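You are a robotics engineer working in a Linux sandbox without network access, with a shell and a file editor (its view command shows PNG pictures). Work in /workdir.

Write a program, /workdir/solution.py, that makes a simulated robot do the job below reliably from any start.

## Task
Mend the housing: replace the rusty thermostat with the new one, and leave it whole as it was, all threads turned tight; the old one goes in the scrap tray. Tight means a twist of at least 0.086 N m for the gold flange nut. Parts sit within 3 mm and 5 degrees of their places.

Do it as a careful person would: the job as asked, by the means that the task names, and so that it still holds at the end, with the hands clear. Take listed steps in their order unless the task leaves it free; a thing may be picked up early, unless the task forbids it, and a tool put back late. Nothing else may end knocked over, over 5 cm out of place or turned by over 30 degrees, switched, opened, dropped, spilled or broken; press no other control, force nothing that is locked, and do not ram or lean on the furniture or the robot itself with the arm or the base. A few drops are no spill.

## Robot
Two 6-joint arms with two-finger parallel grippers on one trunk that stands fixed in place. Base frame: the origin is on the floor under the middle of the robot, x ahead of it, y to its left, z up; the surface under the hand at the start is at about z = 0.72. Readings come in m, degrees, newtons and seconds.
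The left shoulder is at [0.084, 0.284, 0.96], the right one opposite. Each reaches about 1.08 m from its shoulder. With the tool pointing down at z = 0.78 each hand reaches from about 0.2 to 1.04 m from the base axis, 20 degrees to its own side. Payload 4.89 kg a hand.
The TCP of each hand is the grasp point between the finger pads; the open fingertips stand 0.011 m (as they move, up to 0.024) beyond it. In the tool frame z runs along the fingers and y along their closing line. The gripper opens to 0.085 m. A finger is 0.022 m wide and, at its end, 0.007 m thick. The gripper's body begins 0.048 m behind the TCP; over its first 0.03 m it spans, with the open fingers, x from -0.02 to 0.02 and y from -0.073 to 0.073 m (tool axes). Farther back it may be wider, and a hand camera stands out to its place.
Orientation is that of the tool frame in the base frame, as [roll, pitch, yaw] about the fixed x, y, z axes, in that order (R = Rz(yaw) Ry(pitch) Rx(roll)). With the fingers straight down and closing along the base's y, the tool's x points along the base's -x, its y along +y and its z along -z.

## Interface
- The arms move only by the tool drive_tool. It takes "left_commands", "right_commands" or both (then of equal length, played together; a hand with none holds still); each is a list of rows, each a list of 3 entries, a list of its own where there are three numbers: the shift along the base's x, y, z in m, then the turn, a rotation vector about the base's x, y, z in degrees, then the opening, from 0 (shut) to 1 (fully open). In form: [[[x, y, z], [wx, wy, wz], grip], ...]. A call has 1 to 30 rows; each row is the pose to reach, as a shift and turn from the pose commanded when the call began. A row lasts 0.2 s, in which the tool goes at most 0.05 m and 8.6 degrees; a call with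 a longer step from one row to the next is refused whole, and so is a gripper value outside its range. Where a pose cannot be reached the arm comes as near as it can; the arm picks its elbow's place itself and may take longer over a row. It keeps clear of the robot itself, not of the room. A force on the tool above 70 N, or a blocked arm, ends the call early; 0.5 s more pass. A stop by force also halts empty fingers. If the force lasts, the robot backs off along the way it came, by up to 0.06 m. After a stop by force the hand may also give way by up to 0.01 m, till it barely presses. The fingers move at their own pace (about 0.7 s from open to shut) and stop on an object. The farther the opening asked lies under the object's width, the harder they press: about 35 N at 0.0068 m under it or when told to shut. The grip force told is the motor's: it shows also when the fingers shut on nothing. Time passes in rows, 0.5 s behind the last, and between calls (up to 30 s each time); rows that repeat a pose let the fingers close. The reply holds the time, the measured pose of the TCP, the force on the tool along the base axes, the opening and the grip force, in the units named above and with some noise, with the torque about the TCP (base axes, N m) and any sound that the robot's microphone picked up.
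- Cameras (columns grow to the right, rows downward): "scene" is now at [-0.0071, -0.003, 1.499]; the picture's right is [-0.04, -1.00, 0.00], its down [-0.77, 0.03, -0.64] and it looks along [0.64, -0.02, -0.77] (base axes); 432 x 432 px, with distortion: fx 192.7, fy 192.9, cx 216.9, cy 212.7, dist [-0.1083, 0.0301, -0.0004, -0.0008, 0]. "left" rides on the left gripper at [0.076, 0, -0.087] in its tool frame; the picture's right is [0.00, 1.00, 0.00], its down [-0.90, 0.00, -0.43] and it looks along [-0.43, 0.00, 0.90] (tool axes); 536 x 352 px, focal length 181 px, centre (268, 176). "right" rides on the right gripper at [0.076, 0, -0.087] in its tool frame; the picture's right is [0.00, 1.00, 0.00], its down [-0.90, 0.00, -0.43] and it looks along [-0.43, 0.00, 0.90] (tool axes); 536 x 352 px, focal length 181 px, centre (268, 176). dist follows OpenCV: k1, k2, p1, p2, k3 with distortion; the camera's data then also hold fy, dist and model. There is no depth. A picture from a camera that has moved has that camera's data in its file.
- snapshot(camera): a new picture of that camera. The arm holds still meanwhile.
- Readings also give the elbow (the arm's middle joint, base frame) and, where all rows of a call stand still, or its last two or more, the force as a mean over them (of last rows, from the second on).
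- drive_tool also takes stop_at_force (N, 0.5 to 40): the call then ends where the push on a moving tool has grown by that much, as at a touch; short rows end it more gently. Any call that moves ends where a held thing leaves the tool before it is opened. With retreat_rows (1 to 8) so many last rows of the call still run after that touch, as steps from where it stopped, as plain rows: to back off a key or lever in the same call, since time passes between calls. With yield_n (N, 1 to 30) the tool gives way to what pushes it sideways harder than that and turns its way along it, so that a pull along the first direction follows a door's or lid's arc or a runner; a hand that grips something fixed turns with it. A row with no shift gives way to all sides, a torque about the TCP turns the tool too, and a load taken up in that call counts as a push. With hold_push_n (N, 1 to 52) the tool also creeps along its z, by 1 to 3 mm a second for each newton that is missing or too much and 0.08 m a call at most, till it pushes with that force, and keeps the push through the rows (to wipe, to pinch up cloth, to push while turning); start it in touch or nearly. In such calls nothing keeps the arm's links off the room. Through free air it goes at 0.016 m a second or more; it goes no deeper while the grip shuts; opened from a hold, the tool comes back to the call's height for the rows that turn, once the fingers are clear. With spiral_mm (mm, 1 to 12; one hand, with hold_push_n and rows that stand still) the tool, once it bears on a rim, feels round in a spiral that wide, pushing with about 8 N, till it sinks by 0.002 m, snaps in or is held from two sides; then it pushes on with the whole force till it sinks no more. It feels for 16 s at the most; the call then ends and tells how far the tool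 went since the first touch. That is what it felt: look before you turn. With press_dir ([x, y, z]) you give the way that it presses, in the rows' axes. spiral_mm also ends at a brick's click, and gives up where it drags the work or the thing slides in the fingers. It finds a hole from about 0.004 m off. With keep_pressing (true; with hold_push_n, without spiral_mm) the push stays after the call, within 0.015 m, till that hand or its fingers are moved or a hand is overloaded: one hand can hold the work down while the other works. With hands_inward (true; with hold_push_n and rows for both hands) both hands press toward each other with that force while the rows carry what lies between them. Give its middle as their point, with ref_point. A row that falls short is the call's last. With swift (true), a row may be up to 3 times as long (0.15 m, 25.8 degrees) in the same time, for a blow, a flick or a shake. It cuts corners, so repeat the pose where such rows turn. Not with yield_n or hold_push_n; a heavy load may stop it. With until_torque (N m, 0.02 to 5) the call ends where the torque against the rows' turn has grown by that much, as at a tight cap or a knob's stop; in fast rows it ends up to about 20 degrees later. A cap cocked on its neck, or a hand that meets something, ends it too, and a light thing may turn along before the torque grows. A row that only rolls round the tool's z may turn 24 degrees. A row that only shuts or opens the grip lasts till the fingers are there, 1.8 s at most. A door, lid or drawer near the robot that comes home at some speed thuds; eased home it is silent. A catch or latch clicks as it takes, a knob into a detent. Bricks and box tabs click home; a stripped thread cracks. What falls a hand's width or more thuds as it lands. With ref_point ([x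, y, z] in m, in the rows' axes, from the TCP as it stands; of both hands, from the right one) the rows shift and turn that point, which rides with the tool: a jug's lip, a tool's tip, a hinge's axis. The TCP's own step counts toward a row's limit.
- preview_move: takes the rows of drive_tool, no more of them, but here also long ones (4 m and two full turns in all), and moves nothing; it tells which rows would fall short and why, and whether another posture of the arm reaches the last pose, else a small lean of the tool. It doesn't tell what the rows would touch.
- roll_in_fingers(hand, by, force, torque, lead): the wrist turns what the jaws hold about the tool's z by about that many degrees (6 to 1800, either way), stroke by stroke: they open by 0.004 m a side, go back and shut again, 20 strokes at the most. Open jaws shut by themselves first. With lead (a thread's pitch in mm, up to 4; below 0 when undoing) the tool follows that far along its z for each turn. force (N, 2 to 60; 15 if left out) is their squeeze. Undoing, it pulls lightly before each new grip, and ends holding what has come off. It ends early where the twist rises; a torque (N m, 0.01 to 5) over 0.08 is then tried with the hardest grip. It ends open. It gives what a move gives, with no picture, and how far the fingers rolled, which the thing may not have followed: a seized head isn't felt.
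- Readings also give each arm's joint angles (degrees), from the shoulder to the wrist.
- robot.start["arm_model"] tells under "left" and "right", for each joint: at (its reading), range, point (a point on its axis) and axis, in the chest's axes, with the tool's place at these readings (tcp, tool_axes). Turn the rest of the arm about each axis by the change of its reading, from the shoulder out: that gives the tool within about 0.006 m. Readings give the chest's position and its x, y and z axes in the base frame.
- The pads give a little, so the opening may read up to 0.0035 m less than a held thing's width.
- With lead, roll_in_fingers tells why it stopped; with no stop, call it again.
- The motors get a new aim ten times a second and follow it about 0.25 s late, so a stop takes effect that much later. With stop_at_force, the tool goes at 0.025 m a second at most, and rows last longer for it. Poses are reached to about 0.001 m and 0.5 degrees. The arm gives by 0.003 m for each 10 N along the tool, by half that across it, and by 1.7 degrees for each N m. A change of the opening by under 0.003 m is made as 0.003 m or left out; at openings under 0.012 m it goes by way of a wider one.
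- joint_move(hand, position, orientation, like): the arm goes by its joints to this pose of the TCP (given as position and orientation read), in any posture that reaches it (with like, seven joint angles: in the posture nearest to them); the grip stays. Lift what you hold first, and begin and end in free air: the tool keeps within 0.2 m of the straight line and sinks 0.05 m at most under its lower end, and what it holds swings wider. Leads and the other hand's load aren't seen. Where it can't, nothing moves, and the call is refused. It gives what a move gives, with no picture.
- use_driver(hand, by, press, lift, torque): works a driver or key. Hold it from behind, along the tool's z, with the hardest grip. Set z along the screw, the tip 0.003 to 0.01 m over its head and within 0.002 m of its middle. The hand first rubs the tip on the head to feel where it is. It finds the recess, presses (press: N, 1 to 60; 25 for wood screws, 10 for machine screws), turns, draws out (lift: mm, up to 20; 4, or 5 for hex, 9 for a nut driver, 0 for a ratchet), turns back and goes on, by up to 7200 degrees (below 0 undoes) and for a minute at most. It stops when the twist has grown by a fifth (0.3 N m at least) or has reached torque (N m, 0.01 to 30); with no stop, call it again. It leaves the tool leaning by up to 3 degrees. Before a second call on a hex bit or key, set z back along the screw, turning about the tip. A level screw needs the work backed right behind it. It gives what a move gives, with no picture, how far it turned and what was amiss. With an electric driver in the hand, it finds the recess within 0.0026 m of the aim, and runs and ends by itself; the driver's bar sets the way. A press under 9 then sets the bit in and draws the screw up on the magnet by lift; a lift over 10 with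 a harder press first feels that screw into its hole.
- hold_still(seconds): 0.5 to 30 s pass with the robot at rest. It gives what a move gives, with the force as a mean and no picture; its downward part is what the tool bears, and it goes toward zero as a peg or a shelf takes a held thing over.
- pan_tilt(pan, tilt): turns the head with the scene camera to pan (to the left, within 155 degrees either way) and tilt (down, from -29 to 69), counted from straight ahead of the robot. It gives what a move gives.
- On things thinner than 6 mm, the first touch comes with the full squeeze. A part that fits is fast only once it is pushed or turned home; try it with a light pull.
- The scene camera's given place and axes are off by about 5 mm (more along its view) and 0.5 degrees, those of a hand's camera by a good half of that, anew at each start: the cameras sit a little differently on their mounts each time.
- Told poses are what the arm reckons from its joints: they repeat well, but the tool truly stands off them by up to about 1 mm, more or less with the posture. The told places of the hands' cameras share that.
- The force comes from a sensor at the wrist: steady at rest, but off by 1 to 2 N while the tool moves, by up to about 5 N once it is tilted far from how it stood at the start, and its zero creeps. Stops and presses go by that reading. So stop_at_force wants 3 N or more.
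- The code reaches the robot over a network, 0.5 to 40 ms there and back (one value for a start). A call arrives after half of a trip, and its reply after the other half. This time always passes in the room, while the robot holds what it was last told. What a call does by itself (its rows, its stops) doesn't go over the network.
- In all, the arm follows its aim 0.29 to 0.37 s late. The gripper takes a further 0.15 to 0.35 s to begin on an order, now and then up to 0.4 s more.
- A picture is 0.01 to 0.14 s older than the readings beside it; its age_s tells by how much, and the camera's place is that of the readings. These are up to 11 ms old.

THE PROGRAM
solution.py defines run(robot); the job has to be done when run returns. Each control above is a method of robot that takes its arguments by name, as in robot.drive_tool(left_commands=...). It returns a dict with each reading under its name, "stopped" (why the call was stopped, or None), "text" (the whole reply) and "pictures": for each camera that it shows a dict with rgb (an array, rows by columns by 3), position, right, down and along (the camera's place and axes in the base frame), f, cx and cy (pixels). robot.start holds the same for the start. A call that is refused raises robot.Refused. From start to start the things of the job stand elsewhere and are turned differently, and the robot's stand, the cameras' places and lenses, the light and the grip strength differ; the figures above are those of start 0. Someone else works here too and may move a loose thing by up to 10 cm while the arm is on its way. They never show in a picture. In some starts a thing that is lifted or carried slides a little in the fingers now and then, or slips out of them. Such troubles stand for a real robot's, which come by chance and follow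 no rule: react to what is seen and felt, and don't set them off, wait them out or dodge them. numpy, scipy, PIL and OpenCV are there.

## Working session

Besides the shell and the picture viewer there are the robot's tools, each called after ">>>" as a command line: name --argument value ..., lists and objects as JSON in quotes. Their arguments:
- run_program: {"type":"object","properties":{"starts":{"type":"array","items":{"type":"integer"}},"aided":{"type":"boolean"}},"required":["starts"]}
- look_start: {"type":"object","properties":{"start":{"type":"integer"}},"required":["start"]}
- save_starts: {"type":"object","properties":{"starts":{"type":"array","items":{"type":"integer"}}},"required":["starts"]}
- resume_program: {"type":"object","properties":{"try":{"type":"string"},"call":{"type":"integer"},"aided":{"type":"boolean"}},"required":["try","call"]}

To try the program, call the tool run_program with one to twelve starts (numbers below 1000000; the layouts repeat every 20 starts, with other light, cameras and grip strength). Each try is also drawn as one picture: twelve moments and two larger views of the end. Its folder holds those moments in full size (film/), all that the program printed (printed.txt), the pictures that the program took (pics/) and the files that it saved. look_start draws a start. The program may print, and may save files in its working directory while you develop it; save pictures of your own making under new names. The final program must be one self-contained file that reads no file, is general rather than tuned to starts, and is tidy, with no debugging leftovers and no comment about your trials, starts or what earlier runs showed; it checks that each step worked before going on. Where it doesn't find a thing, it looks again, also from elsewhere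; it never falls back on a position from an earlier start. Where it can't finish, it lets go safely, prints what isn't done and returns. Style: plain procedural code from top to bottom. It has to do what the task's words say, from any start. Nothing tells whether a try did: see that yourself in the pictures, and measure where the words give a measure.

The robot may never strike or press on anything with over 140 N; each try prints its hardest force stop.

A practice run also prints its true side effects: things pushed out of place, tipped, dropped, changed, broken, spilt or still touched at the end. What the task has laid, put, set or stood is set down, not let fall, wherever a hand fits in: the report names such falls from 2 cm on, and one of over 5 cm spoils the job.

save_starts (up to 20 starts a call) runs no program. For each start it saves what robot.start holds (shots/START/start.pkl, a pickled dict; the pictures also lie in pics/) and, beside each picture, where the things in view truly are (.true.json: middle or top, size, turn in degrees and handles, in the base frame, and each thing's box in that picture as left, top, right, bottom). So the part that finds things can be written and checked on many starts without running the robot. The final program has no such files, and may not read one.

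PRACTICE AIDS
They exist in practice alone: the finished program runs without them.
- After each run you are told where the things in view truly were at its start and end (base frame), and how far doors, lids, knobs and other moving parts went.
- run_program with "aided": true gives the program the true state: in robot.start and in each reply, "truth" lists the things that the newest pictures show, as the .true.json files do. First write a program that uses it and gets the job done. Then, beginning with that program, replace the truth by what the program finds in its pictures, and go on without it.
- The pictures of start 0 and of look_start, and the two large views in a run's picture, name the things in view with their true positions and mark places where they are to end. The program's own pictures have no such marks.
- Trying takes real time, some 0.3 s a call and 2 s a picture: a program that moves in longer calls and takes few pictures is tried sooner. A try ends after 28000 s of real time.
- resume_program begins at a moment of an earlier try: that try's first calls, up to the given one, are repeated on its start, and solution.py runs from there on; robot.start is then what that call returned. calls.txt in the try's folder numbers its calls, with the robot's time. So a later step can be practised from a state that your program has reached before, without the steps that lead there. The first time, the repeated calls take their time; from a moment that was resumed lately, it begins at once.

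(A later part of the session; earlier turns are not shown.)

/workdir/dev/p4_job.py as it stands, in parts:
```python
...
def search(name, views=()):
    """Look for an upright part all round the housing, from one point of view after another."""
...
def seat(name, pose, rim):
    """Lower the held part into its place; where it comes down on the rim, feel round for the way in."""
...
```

>>> run_program --starts '[109,112,113,114,115,116,117,118,119,120,121,122]'

```text
start 109: the program ran to its end; ended at 565 s after 237 calls; force stops 0; side effects: none; picture: runs/018_start109/film.png
truly, at the start (base frame, m): new thermostat middle [0.581, -0.012, 0.745], turned -62.0 degrees; coolant outlet middle [0.704, 0.112, 0.809], turned -135.0 degrees; gold flange nut middle [0.739, 0.148, 0.799], turned -135.0 degrees; gold flange nut middle [0.668, 0.077, 0.799], turned -135.0 degrees; scrap tray top [0.467, -0.102, 0.724], turned -145.0 degrees; piston middle [0.727, 0.305, 0.733], turned 135.0 degrees; leaflet middle [0.8, -0.076, 0.853], turned -128.0 degrees; inner pad middle [0.779, 0.358, 0.728], turned -45.0 degrees; scrap tray middle [0.467, -0.102, 0.735], turned -145.0 degrees; dust boot middle [0.805, 0.221, 0.728], turned 135.0 degrees; outer pad middle [0.868, 0.269, 0.728], turned -43.0 degrees; green box left front ear middle [0.856, 0.47, 0.721], turned to -0.0 degrees (shut 90.0, open 0.0); green box inner wall middle [0.907, 0.345, 0.721], turned to -0.0 degrees (shut 90.0, open 0.0); green box wall top middle [0.926, 0.364, 0.721], turned to -0.0 degrees (shut 90.0, open 0.0); grease tub middle [0.919, 0.173, 0.732], turned -135.0 degrees
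truly, at the end (base frame, m): coolant outlet middle [0.704, 0.113, 0.809], turned -135.0 degrees; gold flange nut middle [0.739, 0.148, 0.799], turned -28.0 degrees; gold flange nut middle [0.668, 0.077, 0.799], turned -33.0 degrees; rusty thermostat middle [0.47, -0.104, 0.749], turned -135.0 degrees; scrap tray top [0.467, -0.102, 0.724], turned -145.0 degrees; dust boot middle [0.805, 0.221, 0.728], turned 135.0 degrees; leaflet middle [0.8, -0.076, 0.853], turned -128.0 degrees; piston middle [0.727, 0.305, 0.733], turned 135.0 degrees; outer pad middle [0.868, 0.269, 0.728], turned -43.0 degrees; grease tub middle [0.919, 0.173, 0.732], turned -135.0 degrees; inner pad middle [0.779, 0.358, 0.728], turned -45.0 degrees; green box inner wall middle [0.907, 0.345, 0.721], turned to -0.0 degrees (shut 90.0, open 0.0); green box wall top middle [0.926, 0.364, 0.721], turned to -0.0 degrees (shut 90.0, open 0.0); green box front wall middle [0.946, 0.383, 0.721], turned to -0.0 degrees (shut 90.0, open 0.0); green box right front ear middle [1.033, 0.293, 0.721], turned to -0.0 degrees (shut 90.0, open 0.0); green box left front ear middle [0.856, 0.47, 0.721], turned to -0.0 degrees (shut 90.0, open 0.0)
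truly, parts that move: green box left front ear turns from 90 (shut) to 0 (open) degrees: -0 at the start, -0 to -0 on the way, -0 at the end; green box inner wall turns from 90 (shut) to 0 (open) degrees: -0 at the start, -0 to -0 on the way, -0 at the end; green box wall top turns from 90 (shut) to 0 (open) degrees: -0 at the start, -0 to -0 on the way, -0 at the end; green box front wall turns from 90 (shut) to 0 (open) degrees: -0 at the start, -0 to -0 on the way, -0 at the end; green box right front ear turns from 90 (shut) to 0 (open) degrees: -0 at the start, -0 to -0 on the way, -0 at the end
The housing is mended.
t 564.5 calls 237 pics 23

start 112: the program ran to its end; ended at 556 s after 236 calls; force stops 0; side effects: none; picture: runs/018_start112/film.png
truly, at the start (base frame, m): new thermostat middle [0.659, -0.006, 0.745], turned 84.0 degrees; coolant outlet middle [0.739, 0.148, 0.809], turned -135.0 degrees; gold flange nut middle [0.774, 0.183, 0.799], turned -135.0 degrees; gold flange nut middle [0.704, 0.112, 0.799], turned -135.0 degrees; scrap tray top [0.542, -0.117, 0.724], turned -142.0 degrees; scrap tray middle [0.542, -0.117, 0.735], turned -142.0 degrees; piston middle [0.762, 0.341, 0.733], turned 135.0 degrees; inner pad middle [0.815, 0.393, 0.728], turned -45.0 degrees; leaflet middle [0.864, -0.213, 0.853], turned -129.0 degrees; dust boot middle [0.841, 0.257, 0.728], turned 135.0 degrees; green box left front ear middle [0.891, 0.506, 0.721], turned to -0.0 degrees (shut 90.0, open 0.0)
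truly, at the end (base frame, m): coolant outlet middle [0.74, 0.148, 0.809], turned -135.0 degrees; gold flange nut middle [0.774, 0.183, 0.799], turned -84.0 degrees; gold flange nut middle [0.704, 0.112, 0.799], turned -32.0 degrees; rusty thermostat middle [0.541, -0.119, 0.749], turned -135.0 degrees; scrap tray top [0.542, -0.117, 0.724], turned -142.0 degrees; dust boot middle [0.841, 0.257, 0.728], turned 135.0 degrees; piston middle [0.762, 0.341, 0.733], turned 135.0 degrees; outer pad middle [0.903, 0.305, 0.728], turned -43.0 degrees; grease tub middle [0.955, 0.208, 0.732], turned -135.0 degrees; inner pad middle [0.815, 0.393, 0.728], turned -45.0 degrees; green box inner wall middle [0.943, 0.38, 0.721], turned to -0.0 degrees (shut 90.0, open 0.0); green box wall top middle [0.962, 0.399, 0.721], turned to -0.0 degrees (shut 90.0, open 0.0); green box front wall middle [0.981, 0.418, 0.721], turned to -0.0 degrees (shut 90.0, open 0.0); green box right front ear middle [1.069, 0.328, 0.721], turned to -0.0 degrees (shut 90.0, open 0.0); green box left front ear middle [0.891, 0.506, 0.721], turned to -0.0 degrees (shut 90.0, open 0.0)
truly, parts that move: green box left front ear turns from 90 (shut) to 0 (open) degrees: -0 at the start, -0 to -0 on the way, -0 at the end; green box inner wall turns from 90 (shut) to 0 (open) degrees: -0 at the start, -0 to -0 on the way, -0 at the end; green box wall top turns from 90 (shut) to 0 (open) degrees: -0 at the start, -0 to -0 on the way, -0 at the end; green box front wall turns from 90 (shut) to 0 (open) degrees: -0 at the start, -0 to -0 on the way, -0 at the end; green box right front ear turns from 90 (shut) to 0 (open) degrees: -0 at the start, -0 to -0 on the way, -0 at the end
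The housing is mended.
t 555.6 calls 236 pics 23

start 113: the program ran to its end; ended at 737 s after 301 calls; force stops 0; side effects: none; picture: runs/018_start113/film.png
truly, at the start (base frame, m): new thermostat middle [0.503, 0.147, 0.745], turned 177.0 degrees; coolant outlet middle [0.633, 0.042, 0.809], turned -135.0 degrees; gold flange nut middle [0.668, 0.077, 0.799], turned -135.0 degrees; gold flange nut middle [0.598, 0.006, 0.799], turned -135.0 degrees; scrap tray top [0.444, -0.054, 0.724], turned 102.0 degrees; leaflet middle [0.768, -0.276, 0.853], turned -138.0 degrees; scrap tray middle [0.444, -0.054, 0.735], turned 102.0 degrees; piston middle [0.656, 0.235, 0.733], turned 135.0 degrees; inner pad middle [0.708, 0.287, 0.728], turned -45.0 degrees; dust boot middle [0.735, 0.151, 0.728], turned 135.0 degrees; outer pad middle [0.797, 0.199, 0.728], turned -42.0 degrees; green box left front ear middle [0.785, 0.4, 0.721], turned to -0.0 degrees (shut 90.0, open 0.0)
truly, at the end (base frame, m): coolant outlet middle [0.633, 0.041, 0.809], turned -135.0 degrees; gold flange nut middle [0.668, 0.077, 0.799], turned -34.0 degrees; gold flange nut middle [0.598, 0.006, 0.799], turned -92.0 degrees; rusty thermostat middle [0.444, -0.055, 0.749], turned -135.0 degrees; scrap tray top [0.444, -0.054, 0.724], turned 102.0 degrees; dust boot middle [0.735, 0.151, 0.728], turned 135.0 degrees; piston middle [0.656, 0.235, 0.733], turned 135.0 degrees; outer pad middle [0.797, 0.199, 0.728], turned -42.0 degrees; grease tub middle [0.849, 0.102, 0.732], turned -135.0 degrees; inner pad middle [0.708, 0.287, 0.728], turned -45.0 degrees; scrap tray middle [0.444, -0.054, 0.735], turned 102.0 degrees; green box inner wall middle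 [0.837, 0.274, 0.721], turned to -0.0 degrees (shut 90.0, open 0.0); green box wall top middle [0.856, 0.293, 0.721], turned to -0.0 degrees (shut 90.0, open 0.0); leaflet middle [0.768, -0.276, 0.853], turned -138.0 degrees; green box front wall middle [0.875, 0.312, 0.721], turned to -0.0 degrees (shut 90.0, open 0.0); green box right front ear middle [0.963, 0.222, 0.721], turned to -0.0 degrees (shut 90.0, open 0.0)
truly, parts that move: green box left front ear turns from 90 (shut) to 0 (open) degrees: -0 at the start, -0 to -0 on the way, -0 at the end; green box inner wall turns from 90 (shut) to 0 (open) degrees: -0 at the start, -0 to -0 on the way, -0 at the end; green box wall top turns from 90 (shut) to 0 (open) degrees: -0 at the start, -0 to -0 on the way, -0 at the end; green box front wall turns from 90 (shut) to 0 (open) degrees: -0 at the start, -0 to -0 on the way, -0 at the end; green box right front ear turns from 90 (shut) to 0 (open) degrees: -0 at the start, -0 to -0 on the way, -0 at the end
Looking for the outlet again.
The housing is mended.
t 737.0 calls 301 pics 43

start 114: the program ran to its end; ended at 581 s after 252 calls; force stops 0; side effects: none; picture: runs/018_start114/film.png
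truly, at the start (base frame, m): new thermostat middle [0.498, 0.154, 0.745], turned 129.0 degrees; coolant outlet middle [0.704, 0.112, 0.809], turned -135.0 degrees; gold flange nut middle [0.668, 0.077, 0.799], turned -135.0 degrees; scrap tray top [0.501, -0.026, 0.724], turned -116.0 degrees; leaflet middle [0.766, -0.121, 0.853], turned -124.0 degrees; scrap tray middle [0.501, -0.026, 0.735], turned -116.0 degrees; piston middle [0.727, 0.305, 0.733], turned 135.0 degrees; inner pad middle [0.779, 0.358, 0.728], turned -45.0 degrees
truly, at the end (base frame, m): coolant outlet middle [0.704, 0.112, 0.809], turned -135.0 degrees; gold flange nut middle [0.739, 0.148, 0.799], turned -90.0 degrees; gold flange nut middle [0.668, 0.077, 0.799], turned -30.0 degrees; rusty thermostat middle [0.5, -0.026, 0.749], turned -135.0 degrees; scrap tray top [0.501, -0.026, 0.724], turned -116.0 degrees; dust boot middle [0.805, 0.221, 0.728], turned 135.0 degrees; piston middle [0.727, 0.305, 0.733], turned 135.0 degrees; outer pad middle [0.868, 0.269, 0.728], turned -43.0 degrees; grease tub middle [0.919, 0.173, 0.732], turned -135.0 degrees; leaflet middle [0.766, -0.121, 0.853], turned -124.0 degrees; inner pad middle [0.779, 0.358, 0.728], turned -45.0 degrees; green box inner wall middle [0.907, 0.345, 0.721], turned to -0.0 degrees (shut 90.0, open 0.0); green box wall top middle [0.926, 0.364, 0.721], turned to -0.0 degrees (shut 90.0, open 0.0); scrap tray middle [0.501, -0.026, 0.735], turned -116.0 degrees; green box front wall middle [0.946, 0.383, 0.721], turned to -0.0 degrees (shut 90.0, open 0.0); green box right front ear middle [1.033, 0.293, 0.721], turned to -0.0 degrees (shut 90.0, open 0.0)
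truly, parts that move: green box inner wall turns from 90 (shut) to 0 (open) degrees: -0 at the start, -0 to -0 on the way, -0 at the end; green box wall top turns from 90 (shut) to 0 (open) degrees: -0 at the start, -0 to -0 on the way, -0 at the end; green box left front ear turns from 90 (shut) to 0 (open) degrees: -0 at the start, -0 to -0 on the way, -0 at the end; green box front wall turns from 90 (shut) to 0 (open) degrees: -0 at the start, -0 to -0 on the way, -0 at the end; green box right front ear turns from 90 (shut) to 0 (open) degrees: -0 at the start, -0 to -0 on the way, -0 at the end
The housing is mended.
t 580.6 calls 252 pics 23

start 115: the program ran to its end; ended at 577 s after 240 calls; force stops 0; side effects: none; picture: runs/018_start115/film.png
truly, at the start (base frame, m): new thermostat middle [0.597, -0.037, 0.745], turned -82.0 degrees; coolant outlet middle [0.704, 0.042, 0.809], turned -135.0 degrees; gold flange nut middle [0.739, 0.077, 0.799], turned -135.0 degrees; gold flange nut middle [0.668, 0.006, 0.799], turned -135.0 degrees; scrap tray top [0.546, -0.179, 0.724], turned 95.0 degrees; piston middle [0.727, 0.235, 0.733], turned 135.0 degrees; leaflet middle [0.778, -0.271, 0.853], turned -130.0 degrees; scrap tray middle [0.546, -0.179, 0.735], turned 95.0 degrees; inner pad middle [0.779, 0.287, 0.728], turned -45.0 degrees; dust boot middle [0.805, 0.151, 0.728], turned 135.0 degrees; outer pad middle [0.868, 0.199, 0.728], turned -43.0 degrees; green box inner wall middle [0.907, 0.274, 0.721], turned to -0.0 degrees (shut 90.0, open 0.0); green box left front ear middle [0.856, 0.4, 0.721], turned to -0.0 degrees (shut 90.0, open 0.0); grease tub middle [0.919, 0.102, 0.732], turned -135.0 degrees
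truly, at the end (base frame, m): coolant outlet middle [0.704, 0.042, 0.809], turned -135.0 degrees; gold flange nut middle [0.739, 0.077, 0.799], turned -33.0 degrees; gold flange nut middle [0.668, 0.006, 0.799], turned -91.0 degrees; rusty thermostat middle [0.547, -0.177, 0.749], turned -135.0 degrees; scrap tray top [0.546, -0.179, 0.724], turned 95.0 degrees; dust boot middle [0.805, 0.151, 0.728], turned 135.0 degrees; piston middle [0.727, 0.235, 0.733], turned 135.0 degrees; outer pad middle [0.868, 0.199, 0.728], turned -43.0 degrees; grease tub middle [0.919, 0.102, 0.732], turned -135.0 degrees; inner pad middle [0.779, 0.287, 0.728], turned -45.0 degrees; green box inner wall middle [0.907, 0.274, 0.721], turned to -0.0 degrees (shut 90.0, open 0.0); leaflet middle [0.778, -0.271, 0.853], turned -130.0 degrees; green box wall top middle [0.926, 0.293, 0.721], turned to -0.0 degrees (shut 90.0, open 0.0); green box front wall middle [0.946, 0.312, 0.721], turned to -0.0 degrees (shut 90.0, open 0.0); scrap tray middle [0.546, -0.179, 0.735], turned 95.0 degrees; green box right front ear middle [1.033, 0.222, 0.721], turned to -0.0 degrees (shut 90.0, open 0.0)
truly, parts that move: green box inner wall turns from 90 (shut) to 0 (open) degrees: -0 at the start, -0 to -0 on the way, -0 at the end; green box left front ear turns from 90 (shut) to 0 (open) degrees: -0 at the start, -0 to -0 on the way, -0 at the end; green box wall top turns from 90 (shut) to 0 (open) degrees: -0 at the start, -0 to -0 on the way, -0 at the end; green box front wall turns from 90 (shut) to 0 (open) degrees: -0 at the start, -0 to -0 on the way, -0 at the end; green box right front ear turns from 90 (shut) to 0 (open) degrees: -0 at the start, -0 to -0 on the way, -0 at the end
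The housing is mended.
t 577.3 calls 240 pics 23

start 116: the program ran to its end; ended at 628 s after 272 calls; force stops 0; side effects: none; picture: runs/018_start116/film.png
truly, at the start (base frame, m): new thermostat middle [0.515, 0.017, 0.745], turned -95.0 degrees; coolant outlet middle [0.668, 0.006, 0.809], turned -135.0 degrees; gold flange nut middle [0.704, 0.042, 0.799], turned -135.0 degrees; gold flange nut middle [0.633, -0.029, 0.799], turned -135.0 degrees; scrap tray top [0.442, -0.109, 0.724], turned 49.0 degrees; leaflet middle [0.728, -0.313, 0.853], turned -127.0 degrees; piston middle [0.692, 0.199, 0.733], turned 135.0 degrees; inner pad middle [0.744, 0.252, 0.728], turned -45.0 degrees; dust boot middle [0.77, 0.115, 0.728], turned 135.0 degrees; outer pad middle [0.832, 0.163, 0.728], turned -43.0 degrees; green box left front ear middle [0.82, 0.364, 0.721], turned to -0.0 degrees (shut 90.0, open 0.0); green box inner wall middle [0.872, 0.238, 0.721], turned to -0.0 degrees (shut 90.0, open 0.0)
truly, at the end (base frame, m): coolant outlet middle [0.667, 0.006, 0.809], turned -135.0 degrees; gold flange nut middle [0.704, 0.042, 0.799], turned -29.0 degrees; gold flange nut middle [0.633, -0.029, 0.799], turned -32.0 degrees; rusty thermostat middle [0.443, -0.111, 0.749], turned -135.0 degrees; scrap tray top [0.442, -0.109, 0.724], turned 49.0 degrees; dust boot middle [0.77, 0.115, 0.728], turned 135.0 degrees; piston middle [0.692, 0.199, 0.733], turned 135.0 degrees; outer pad middle [0.832, 0.163, 0.728], turned -43.0 degrees; grease tub middle [0.884, 0.066, 0.732], turned -135.0 degrees; inner pad middle [0.744, 0.252, 0.728], turned -45.0 degrees; green box inner wall middle [0.872, 0.238, 0.721], turned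 to -0.0 degrees (shut 90.0, open 0.0); green box wall top middle [0.891, 0.257, 0.721], turned to -0.0 degrees (shut 90.0, open 0.0); leaflet middle [0.728, -0.313, 0.853], turned -127.0 degrees; scrap tray middle [0.442, -0.109, 0.735], turned 49.0 degrees; green box front wall middle [0.91, 0.277, 0.721], turned to -0.0 degrees (shut 90.0, open 0.0); green box right front ear middle [0.998, 0.187, 0.721], turned to -0.0 degrees (shut 90.0, open 0.0)
truly, parts that move: green box left front ear turns from 90 (shut) to 0 (open) degrees: -0 at the start, -0 to -0 on the way, -0 at the end; green box inner wall turns from 90 (shut) to 0 (open) degrees: -0 at the start, -0 to -0 on the way, -0 at the end; green box wall top turns from 90 (shut) to 0 (open) degrees: -0 at the start, -0 to -0 on the way, -0 at the end; green box front wall turns from 90 (shut) to 0 (open) degrees: -0 at the start, -0 to -0 on the way, -0 at the end; green box right front ear turns from 90 (shut) to 0 (open) degrees: -0 at the start, -0 to -0 on the way, -0 at the end
The housing is mended.
t 627.6 calls 272 pics 33

start 117: the program ran to its end; ended at 570 s after 239 calls; force stops 0; side effects: none; picture: runs/018_start117/film.png
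truly, at the start (base frame, m): new thermostat middle [0.48, 0.042, 0.745], turned -145.0 degrees; coolant outlet middle [0.668, 0.006, 0.809], turned -135.0 degrees; gold flange nut middle [0.704, 0.042, 0.799], turned -135.0 degrees; gold flange nut middle [0.633, -0.029, 0.799], turned -135.0 degrees; scrap tray top [0.589, -0.165, 0.724], turned 50.0 degrees; leaflet middle [0.807, -0.276, 0.853], turned -128.0 degrees; scrap tray middle [0.589, -0.165, 0.735], turned 50.0 degrees; piston middle [0.692, 0.199, 0.733], turned 135.0 degrees; inner pad middle [0.744, 0.252, 0.728], turned -45.0 degrees; dust boot middle [0.77, 0.115, 0.728], turned 135.0 degrees
truly, at the end (base frame, m): coolant outlet middle [0.668, 0.006, 0.809], turned -136.0 degrees; gold flange nut middle [0.704, 0.042, 0.799], turned -29.0 degrees; gold flange nut middle [0.633, -0.029, 0.799], turned -33.0 degrees; rusty thermostat middle [0.584, -0.161, 0.749], turned -135.0 degrees; scrap tray top [0.589, -0.165, 0.724], turned 50.0 degrees; dust boot middle [0.77, 0.115, 0.728], turned 135.0 degrees; piston middle [0.692, 0.199, 0.733], turned 135.0 degrees; outer pad middle [0.832, 0.163, 0.728], turned -43.0 degrees; grease tub middle [0.884, 0.066, 0.732], turned -135.0 degrees; inner pad middle [0.744, 0.252, 0.728], turned -45.0 degrees; scrap tray middle [0.589, -0.165, 0.735], turned 50.0 degrees; green box inner wall middle [0.872, 0.238, 0.721], turned to -0.0 degrees (shut 90.0, open 0.0); leaflet middle [0.807, -0.276, 0.853], turned -128.0 degrees; green box wall top middle [0.891, 0.257, 0.721], turned to -0.0 degrees (shut 90.0, open 0.0); green box front wall middle [0.91, 0.277, 0.721], turned to -0.0 degrees (shut 90.0, open 0.0); green box right front ear middle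 [0.998, 0.187, 0.721], turned to -0.0 degrees (shut 90.0, open 0.0)
truly, parts that move: green box inner wall turns from 90 (shut) to 0 (open) degrees: -0 at the start, -0 to -0 on the way, -0 at the end; green box wall top turns from 90 (shut) to 0 (open) degrees: -0 at the start, -0 to -0 on the way, -0 at the end; green box left front ear turns from 90 (shut) to 0 (open) degrees: -0 at the start, -0 to -0 on the way, -0 at the end; green box front wall turns from 90 (shut) to 0 (open) degrees: -0 at the start, -0 to -0 on the way, -0 at the end; green box right front ear turns from 90 (shut) to 0 (open) degrees: -0 at the start, -0 to -0 on the way, -0 at the end
The housing is mended.
t 570.4 calls 239 pics 23

start 118: the program ran to its end; ended at 586 s after 256 calls; force stops 0; side effects: none; picture: runs/018_start118/film.png
truly, at the start (base frame, m): new thermostat middle [0.594, 0.069, 0.745], turned -100.0 degrees; coolant outlet middle [0.739, 0.077, 0.809], turned -135.0 degrees; gold flange nut middle [0.774, 0.112, 0.799], turned -135.0 degrees; gold flange nut middle [0.704, 0.042, 0.799], turned -135.0 degrees; scrap tray top [0.491, -0.065, 0.724], turned -96.0 degrees; piston middle [0.762, 0.27, 0.733], turned 135.0 degrees; leaflet middle [0.774, -0.189, 0.853], turned -146.0 degrees; scrap tray middle [0.491, -0.065, 0.735], turned -96.0 degrees; inner pad middle [0.815, 0.322, 0.728], turned -45.0 degrees; dust boot middle [0.841, 0.186, 0.728], turned 135.0 degrees
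truly, at the end (base frame, m): coolant outlet middle [0.739, 0.077, 0.809], turned -136.0 degrees; gold flange nut middle [0.774, 0.112, 0.799], turned -32.0 degrees; gold flange nut middle [0.704, 0.042, 0.799], turned -32.0 degrees; rusty thermostat middle [0.49, -0.067, 0.749], turned -135.0 degrees; scrap tray top [0.491, -0.065, 0.724], turned -96.0 degrees; dust boot middle [0.841, 0.186, 0.728], turned 135.0 degrees; piston middle [0.762, 0.27, 0.733], turned 135.0 degrees; outer pad middle [0.903, 0.234, 0.728], turned -43.0 degrees; grease tub middle [0.955, 0.137, 0.732], turned -135.0 degrees; inner pad middle [0.815, 0.322, 0.728], turned -45.0 degrees; leaflet middle [0.774, -0.189, 0.853], turned -146.0 degrees; green box inner wall middle [0.943, 0.309, 0.721], turned to -0.0 degrees (shut 90.0, open 0.0); green box wall top middle [0.962, 0.328, 0.721], turned to -0.0 degrees (shut 90.0, open 0.0); green box front wall middle [0.981, 0.348, 0.721], turned to -0.0 degrees (shut 90.0, open 0.0); scrap tray middle [0.491, -0.065, 0.735], turned -96.0 degrees; green box right front ear middle [1.069, 0.258, 0.721], turned to -0.0 degrees (shut 90.0, open 0.0)
truly, parts that move: green box inner wall turns from 90 (shut) to 0 (open) degrees: -0 at the start, -0 to -0 on the way, -0 at the end; green box wall top turns from 90 (shut) to 0 (open) degrees: -0 at the start, -0 to -0 on the way, -0 at the end; green box left front ear turns from 90 (shut) to 0 (open) degrees: -0 at the start, -0 to -0 on the way, -0 at the end; green box front wall turns from 90 (shut) to 0 (open) degrees: -0 at the start, -0 to -0 on the way, -0 at the end; green box right front ear turns from 90 (shut) to 0 (open) degrees: -0 at the start, -0 to -0 on the way, -0 at the end
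The housing is mended.
t 585.9 calls 256 pics 23

start 119: the program ran to its end; ended at 915 s after 356 calls; force stops 0; side effects: none; picture: runs/018_start119/film.png
truly, at the start (base frame, m): new thermostat middle [0.612, 0.127, 0.745], turned 49.0 degrees; coolant outlet middle [0.739, 0.077, 0.809], turned -135.0 degrees; gold flange nut middle [0.774, 0.112, 0.799], turned -135.0 degrees; gold flange nut middle [0.704, 0.042, 0.799], turned -135.0 degrees; scrap tray top [0.569, -0.041, 0.724], turned -140.0 degrees; leaflet middle [0.777, -0.221, 0.853], turned -144.0 degrees; piston middle [0.762, 0.27, 0.733], turned 135.0 degrees; inner pad middle [0.815, 0.322, 0.728], turned -45.0 degrees; dust boot middle [0.841, 0.186, 0.728], turned 135.0 degrees; scrap tray middle [0.569, -0.041, 0.735], turned -140.0 degrees; outer pad middle [0.903, 0.234, 0.728], turned -43.0 degrees; green box left front ear middle [0.891, 0.435, 0.721], turned to -0.0 degrees (shut 90.0, open 0.0); green box inner wall middle [0.943, 0.309, 0.721], turned to -0.0 degrees (shut 90.0, open 0.0); green box wall top middle [0.962, 0.328, 0.721], turned to -0.0 degrees (shut 90.0, open 0.0)
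truly, at the end (base frame, m): coolant outlet middle [0.739, 0.076, 0.809], turned -135.0 degrees; gold flange nut middle [0.774, 0.112, 0.799], turned -28.0 degrees; gold flange nut middle [0.704, 0.042, 0.799], turned -92.0 degrees; rusty thermostat middle [0.568, -0.04, 0.749], turned -135.0 degrees; scrap tray top [0.569, -0.041, 0.724], turned -140.0 degrees; dust boot middle [0.841, 0.186, 0.728], turned 135.0 degrees; piston middle [0.762, 0.27, 0.733], turned 135.0 degrees; outer pad middle [0.903, 0.234, 0.728], turned -43.0 degrees; grease tub middle [0.955, 0.137, 0.732], turned -135.0 degrees; inner pad middle [0.815, 0.322, 0.728], turned -45.0 degrees; scrap tray middle [0.569, -0.041, 0.735], turned -140.0 degrees; leaflet middle [0.777, -0.221, 0.853], turned -144.0 degrees; green box inner wall middle [0.943, 0.309, 0.721], turned to -0.0 degrees (shut 90.0, open 0.0); green box wall top middle [0.962, 0.328, 0.721], turned to -0.0 degrees (shut 90.0, open 0.0); green box front wall middle [0.981, 0.348, 0.721], turned to -0.0 degrees (shut 90.0, open 0.0); green box right front ear middle [1.069, 0.258, 0.721], turned to -0.0 degrees (shut 90.0, open 0.0)
truly, parts that move: green box left front ear turns from 90 (shut) to 0 (open) degrees: -0 at the start, -0 to -0 on the way, -0 at the end; green box inner wall turns from 90 (shut) to 0 (open) degrees: -0 at the start, -0 to -0 on the way, -0 at the end; green box wall top turns from 90 (shut) to 0 (open) degrees: -0 at the start, -0 to -0 on the way, -0 at the end; green box front wall turns from 90 (shut) to 0 (open) degrees: -0 at the start, -0 to -0 on the way, -0 at the end; green box right front ear turns from 90 (shut) to 0 (open) degrees: -0 at the start, -0 to -0 on the way, -0 at the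 end; green box left side turns from 90 (shut) to 0 (open) degrees: 0 at the start, 0 to 0 on the way, 0 at the end
Looking for the old thermostat again.
Looking for the first nut again.
Looking for the first nut again.
The housing is mended.
t 915.1 calls 356 pics 64

start 120: the program ran to its end; ended at 594 s after 263 calls; force stops 0; side effects: none; picture: runs/018_start120/film.png
truly, at the start (base frame, m): new thermostat middle [0.692, 0.193, 0.745], turned 22.0 degrees; coolant outlet middle [0.739, 0.077, 0.809], turned -135.0 degrees; gold flange nut middle [0.704, 0.042, 0.799], turned -135.0 degrees; scrap tray top [0.52, -0.064, 0.724], turned -104.0 degrees; leaflet middle [0.775, -0.166, 0.853], turned -149.0 degrees; scrap tray middle [0.52, -0.064, 0.735], turned -104.0 degrees; piston middle [0.762, 0.27, 0.733], turned 135.0 degrees; inner pad middle [0.815, 0.322, 0.728], turned -45.0 degrees
truly, at the end (base frame, m): coolant outlet middle [0.74, 0.077, 0.809], turned -135.0 degrees; gold flange nut middle [0.774, 0.112, 0.799], turned -30.0 degrees; gold flange nut middle [0.704, 0.042, 0.799], turned -31.0 degrees; rusty thermostat middle [0.52, -0.064, 0.749], turned -135.0 degrees; scrap tray top [0.52, -0.064, 0.724], turned -104.0 degrees; dust boot middle [0.841, 0.186, 0.728], turned 135.0 degrees; piston middle [0.762, 0.27, 0.733], turned 135.0 degrees; outer pad middle [0.903, 0.234, 0.728], turned -43.0 degrees; grease tub middle [0.955, 0.137, 0.732], turned -135.0 degrees; leaflet middle [0.775, -0.166, 0.853], turned -149.0 degrees; inner pad middle [0.815, 0.322, 0.728], turned -45.0 degrees; green box inner wall middle [0.943, 0.309, 0.721], turned to -0.0 degrees (shut 90.0, open 0.0); green box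 wall top middle [0.962, 0.328, 0.721], turned to -0.0 degrees (shut 90.0, open 0.0); scrap tray middle [0.52, -0.064, 0.735], turned -104.0 degrees; green box front wall middle [0.981, 0.348, 0.721], turned to -0.0 degrees (shut 90.0, open 0.0); green box right front ear middle [1.069, 0.258, 0.721], turned to -0.0 degrees (shut 90.0, open 0.0)
truly, parts that move: green box inner wall turns from 90 (shut) to 0 (open) degrees: -0 at the start, -0 to -0 on the way, -0 at the end; green box wall top turns from 90 (shut) to 0 (open) degrees: -0 at the start, -0 to -0 on the way, -0 at the end; green box left front ear turns from 90 (shut) to 0 (open) degrees: -0 at the start, -0 to -0 on the way, -0 at the end; green box front wall turns from 90 (shut) to 0 (open) degrees: -0 at the start, -0 to -0 on the way, -0 at the end; green box right front ear turns from 90 (shut) to 0 (open) degrees: -0 at the start, -0 to -0 on the way, -0 at the end
The housing is mended.
t 594.3 calls 263 pics 23

start 121: the program ran to its end; ended at 733 s after 294 calls; force stops 0; side effects: none; picture: runs/018_start121/film.png
truly, at the start (base frame, m): new thermostat middle [0.663, -0.011, 0.745], turned 124.0 degrees; coolant outlet middle [0.774, 0.112, 0.809], turned -135.0 degrees; gold flange nut middle [0.739, 0.077, 0.799], turned -135.0 degrees; scrap tray top [0.544, -0.075, 0.724], turned 150.0 degrees; scrap tray middle [0.544, -0.075, 0.735], turned 150.0 degrees; piston middle [0.798, 0.305, 0.733], turned 135.0 degrees; inner pad middle [0.85, 0.358, 0.728], turned -45.0 degrees; leaflet middle [0.862, -0.156, 0.853], turned -134.0 degrees; dust boot middle [0.876, 0.221, 0.728], turned 135.0 degrees
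truly, at the end (base frame, m): coolant outlet middle [0.775, 0.112, 0.809], turned -135.0 degrees; gold flange nut middle [0.81, 0.148, 0.799], turned -31.0 degrees; gold flange nut middle [0.739, 0.077, 0.799], turned -90.0 degrees; rusty thermostat middle [0.543, -0.076, 0.749], turned -135.0 degrees; scrap tray top [0.544, -0.075, 0.724], turned 150.0 degrees; dust boot middle [0.876, 0.221, 0.728], turned 135.0 degrees; piston middle [0.798, 0.305, 0.733], turned 135.0 degrees; outer pad middle [0.938, 0.269, 0.728], turned -43.0 degrees; grease tub middle [0.99, 0.173, 0.732], turned -135.0 degrees; inner pad middle [0.85, 0.358, 0.728], turned -45.0 degrees; leaflet middle [0.862, -0.156, 0.853], turned -134.0 degrees; green box inner wall middle [0.978, 0.345, 0.721], turned to -0.0 degrees (shut 90.0, open 0.0); green box wall top middle [0.997, 0.364, 0.721], turned to -0.0 degrees (shut 90.0, open 0.0); green box front wall middle [1.016, 0.383, 0.721], turned to -0.0 degrees (shut 90.0, open 0.0); green box right front ear middle [1.104, 0.293, 0.721], turned to -0.0 degrees (shut 90.0, open 0.0); scrap tray middle [0.544, -0.075, 0.735], turned 150.0 degrees
truly, parts that move: green box inner wall turns from 90 (shut) to 0 (open) degrees: -0 at the start, -0 to -0 on the way, -0 at the end; green box wall top turns from 90 (shut) to 0 (open) degrees: -0 at the start, -0 to -0 on the way, -0 at the end; green box left front ear turns from 90 (shut) to 0 (open) degrees: -0 at the start, -0 to -0 on the way, -0 at the end; green box front wall turns from 90 (shut) to 0 (open) degrees: -0 at the start, -0 to -0 on the way, -0 at the end; green box right front ear turns from 90 (shut) to 0 (open) degrees: -0 at the start, -0 to -0 on the way, -0 at the end
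Looking for the first nut again.
The housing is mended.
t 733.1 calls 294 pics 44

start 122: the program ran to its end; ended at 723 s after 284 calls; force stops 0; side effects: none; picture: runs/018_start122/film.png
truly, at the start (base frame, m): new thermostat middle [0.786, 0.145, 0.745], turned 85.0 degrees; coolant outlet middle [0.668, 0.148, 0.809], turned -135.0 degrees; gold flange nut middle [0.704, 0.183, 0.799], turned -135.0 degrees; gold flange nut middle [0.633, 0.112, 0.799], turned -135.0 degrees; scrap tray top [0.512, 0.044, 0.724], turned -139.0 degrees; leaflet middle [0.748, -0.113, 0.853], turned -134.0 degrees; inner pad middle [0.744, 0.393, 0.728], turned -45.0 degrees; piston middle [0.692, 0.341, 0.733], turned 135.0 degrees; green box left front ear middle [0.82, 0.506, 0.721], turned to -0.0 degrees (shut 90.0, open 0.0); dust boot middle [0.77, 0.257, 0.728], turned 135.0 degrees; outer pad middle [0.832, 0.305, 0.728], turned -43.0 degrees; green box inner wall middle [0.872, 0.38, 0.721], turned to -0.0 degrees (shut 90.0, open 0.0); green box wall top middle [0.891, 0.399, 0.721], turned to -0.0 degrees (shut 90.0, open 0.0); green box front wall middle [0.91, 0.418, 0.721], turned to -0.0 degrees (shut 90.0, open 0.0); scrap tray middle [0.512, 0.044, 0.735], turned -139.0 degrees; green box left side middle [0.893, 0.578, 0.721], turned to 0.0 degrees (shut 90.0, open 0.0)
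truly, at the end (base frame, m): coolant outlet middle [0.668, 0.148, 0.809], turned -135.0 degrees; gold flange nut middle [0.704, 0.183, 0.799], turned -29.0 degrees; gold flange nut middle [0.633, 0.112, 0.799], turned -37.0 degrees; rusty thermostat middle [0.512, 0.042, 0.749], turned -135.0 degrees; scrap tray top [0.512, 0.044, 0.724], turned -139.0 degrees; dust boot middle [0.77, 0.257, 0.728], turned 135.0 degrees; piston middle [0.692, 0.341, 0.733], turned 135.0 degrees; outer pad middle [0.832, 0.305, 0.728], turned -43.0 degrees; grease tub middle [0.884, 0.208, 0.732], turned -135.0 degrees; inner pad middle [0.744, 0.393, 0.728], turned -45.0 degrees; leaflet middle [0.748, -0.113, 0.853], turned -134.0 degrees; scrap tray middle [0.512, 0.044, 0.735], turned -139.0 degrees; green box inner wall middle [0.872, 0.38, 0.721], turned to -0.0 degrees (shut 90.0, open 0.0); green box wall top middle [0.891, 0.399, 0.721], turned to -0.0 degrees (shut 90.0, open 0.0); green box front wall middle [0.91, 0.418, 0.721], turned to -0.0 degrees (shut 90.0, open 0.0); green box right front ear middle [0.998, 0.328, 0.721], turned to -0.0 degrees (shut 90.0, open 0.0)
truly, parts that move: green box left front ear turns from 90 (shut) to 0 (open) degrees: -0 at the start, -0 to -0 on the way, -0 at the end; green box inner wall turns from 90 (shut) to 0 (open) degrees: -0 at the start, -0 to -0 on the way, -0 at the end; green box wall top turns from 90 (shut) to 0 (open) degrees: -0 at the start, -0 to -0 on the way, -0 at the end; green box front wall turns from 90 (shut) to 0 (open) degrees: -0 at the start, -0 to -0 on the way, -0 at the end; green box left side turns from 90 (shut) to 0 (open) degrees: 0 at the start, 0 to 0 on the way, 0 at the end; green box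 right front ear turns from 90 (shut) to 0 (open) degrees: -0 at the start, -0 to -0 on the way, -0 at the end
Looking for the new thermostat again.
The housing is mended.
t 722.9 calls 284 pics 39
```

```bash
cd /workdir && cat > dev/stats.py <<'E'
import sys,re,collections
import numpy as np
for d in sys.argv[1:]:
    L=open(d+'/log.txt').read().split('\n')
    tz=[];prev=None;snd=collections.Counter();seat=collections.Counter();fm=0;slips=0;settle=0;locs=0
    for i,l in enumerate(L):
        m=re.match(r'#\d+ t[\d.]+ (\S+) .*F \[(.*?)\] Tz (\S+)',l)
        if not m:
            locs+= 'PIC' in l and 'locate>look' in l
            continue
        w=m.group(1); fm=max(fm,np.linalg.norm(eval(m.group(2))))
        if 'tighten' in w: prev=(prev or [])+[float(m.group(3))]
        elif prev: tz.append((prev[-2:],float(m.group(3)))); prev=None
        s=re.search(r"\['(.*)'\]",l)
        if s: snd[s.group(1)[-40:]+'@'+w.split('>')[-2]]+=1
        if 'seat>touch>lower' in w: seat[w.split('>')[1]]+=1
        slips+='left the tool' in l; settle+='settle' in w
    print(d[5:],'tight',tz,'seat',dict(seat),'Fmax %.0f'%fm,'slips',slips,'settle',settle,'loc',locs,dict(snd) or '')
E
python3 dev/stats.py runs/017* runs/018*
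```

```text
017_start100 tight [([0.17, 0.18], 0.0), ([0.14, 0.13], 0.03), ([0.11, 0.09], 0.04), ([0.16, 0.2], 0.01)] seat {'fit': 2, 'screw_on': 2} Fmax 9 slips 0 settle 1 loc 8 
017_start101 tight [([0.15, 0.19], 0.01), ([0.2, 0.18], 0.02)] seat {'fit': 2, 'screw_on': 2} Fmax 10 slips 0 settle 0 loc 12 
017_start102 tight [([0.14, 0.13], -0.03), ([0.12, 0.11], -0.04)] seat {'fit': 2, 'screw_on': 2} Fmax 11 slips 2 settle 0 loc 10 
017_start103 tight [([0.18, 0.15], 0.02), ([0.16, 0.2], 0.0)] seat {'fit': 2, 'screw_on': 2} Fmax 12 slips 0 settle 1 loc 8 
017_start104 tight [([0.16, 0.22], -0.01), ([0.15, 0.18], -0.01)] seat {'fit': 2, 'screw_on': 2} Fmax 8 slips 0 settle 0 loc 8 
017_start105 tight [([0.16, 0.18], -0.03), ([0.13, 0.16], -0.02)] seat {'fit': 2, 'screw_on': 2} Fmax 11 slips 0 settle 1 loc 10 
017_start106 tight [([0.16, 0.13], 0.0), ([0.12, 0.15], -0.04)] seat {'fit': 2, 'screw_on': 2} Fmax 8 slips 0 settle 1 loc 8 
017_start107 tight [([0.19, 0.15], -0.01), ([0.16, 0.17], 0.03)] seat {'fit': 2, 'screw_on': 2} Fmax 12 slips 0 settle 0 loc 8 
017_start108 tight [([0.15, 0.2], -0.01), ([0.16, 0.19], 0.01)] seat {'fit': 2, 'screw_on': 2} Fmax 12 slips 0 settle 3 loc 8 
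017_start109 tight [] seat {} Fmax 6 slips 1 settle 0 loc 0 
017_start110 tight [([0.15, 0.16], -0.01), ([0.16, 0.2], 0.0)] seat {'fit': 2, 'screw_on': 2} Fmax 7 slips 1 settle 0 loc 10 
017_start111 tight [([0.15, 0.21], -0.01), ([0.16, 0.18], -0.01)] seat {'fit': 2, 'screw_on': 2} Fmax 11 slips 0 settle 0 loc 10 
018_start109 tight [([0.13, 0.18], 0.0), ([0.13, 0.14], -0.02)] seat {'fit': 2, 'screw_on': 2} Fmax 9 slips 0 settle 1 loc 8 
018_start112 tight [([0.15, 0.12], -0.02), ([0.13, 0.14], -0.03)] seat {'fit': 2, 'screw_on': 2} Fmax 8 slips 0 settle 1 loc 8 
018_start113 tight [([0.19, 0.19], 0.01), ([0.18, 0.26], 0.01)] seat {'fit': 5, 'screw_on': 2} Fmax 11 slips 0 settle 2 loc 10 
018_start114 tight [([0.2, 0.12], -0.01), ([0.15, 0.14], 0.0)] seat {'fit': 2, 'screw_on': 5} Fmax 9 slips 0 settle 6 loc 8 
018_start115 tight [([0.16, 0.13], -0.03), ([0.11, 0.14], -0.04)] seat {'fit': 2, 'screw_on': 2} Fmax 10 slips 0 settle 1 loc 8 
018_start116 tight [([0.16, 0.18], -0.02), ([0.15, 0.17], 0.0)] seat {'fit': 2, 'screw_on': 2} Fmax 10 slips 0 settle 1 loc 18 
018_start117 tight [([0.16, 0.17], -0.02), ([0.14, 0.15], -0.02)] seat {'fit': 2, 'screw_on': 2} Fmax 8 slips 0 settle 0 loc 8 
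018_start118 tight [([0.16, 0.19], -0.01), ([0.07, 0.08], 0.01), ([0.05, -0.03], -0.03), ([0.16, 0.19], -0.01)] seat {'fit': 2, 'screw_on': 2} Fmax 8 slips 0 settle 0 loc 8 
018_start119 tight [([0.15, 0.19], -0.01), ([0.13, 0.16], -0.03)] seat {'fit': 2, 'screw_on': 2} Fmax 7 slips 3 settle 1 loc 16 {'heard: thud@carry': 2}
018_start120 tight [([0.15, 0.14], -0.01), ([0.15, 0.16], 0.0)] seat {'fit': 11, 'screw_on': 2} Fmax 8 slips 0 settle 1 loc 8 
018_start121 tight [([0.15, 0.2], 0.02), ([0.2, 0.16], 0.02)] seat {'fit': 2, 'screw_on': 2} Fmax 11 slips 0 settle 2 loc 12 
018_start122 tight [([0.18, 0.22], -0.02), ([0.15, 0.2], 0.01)] seat {'fit': 2, 'screw_on': 2} Fmax 8 slips 0 settle 1 loc 8 
```

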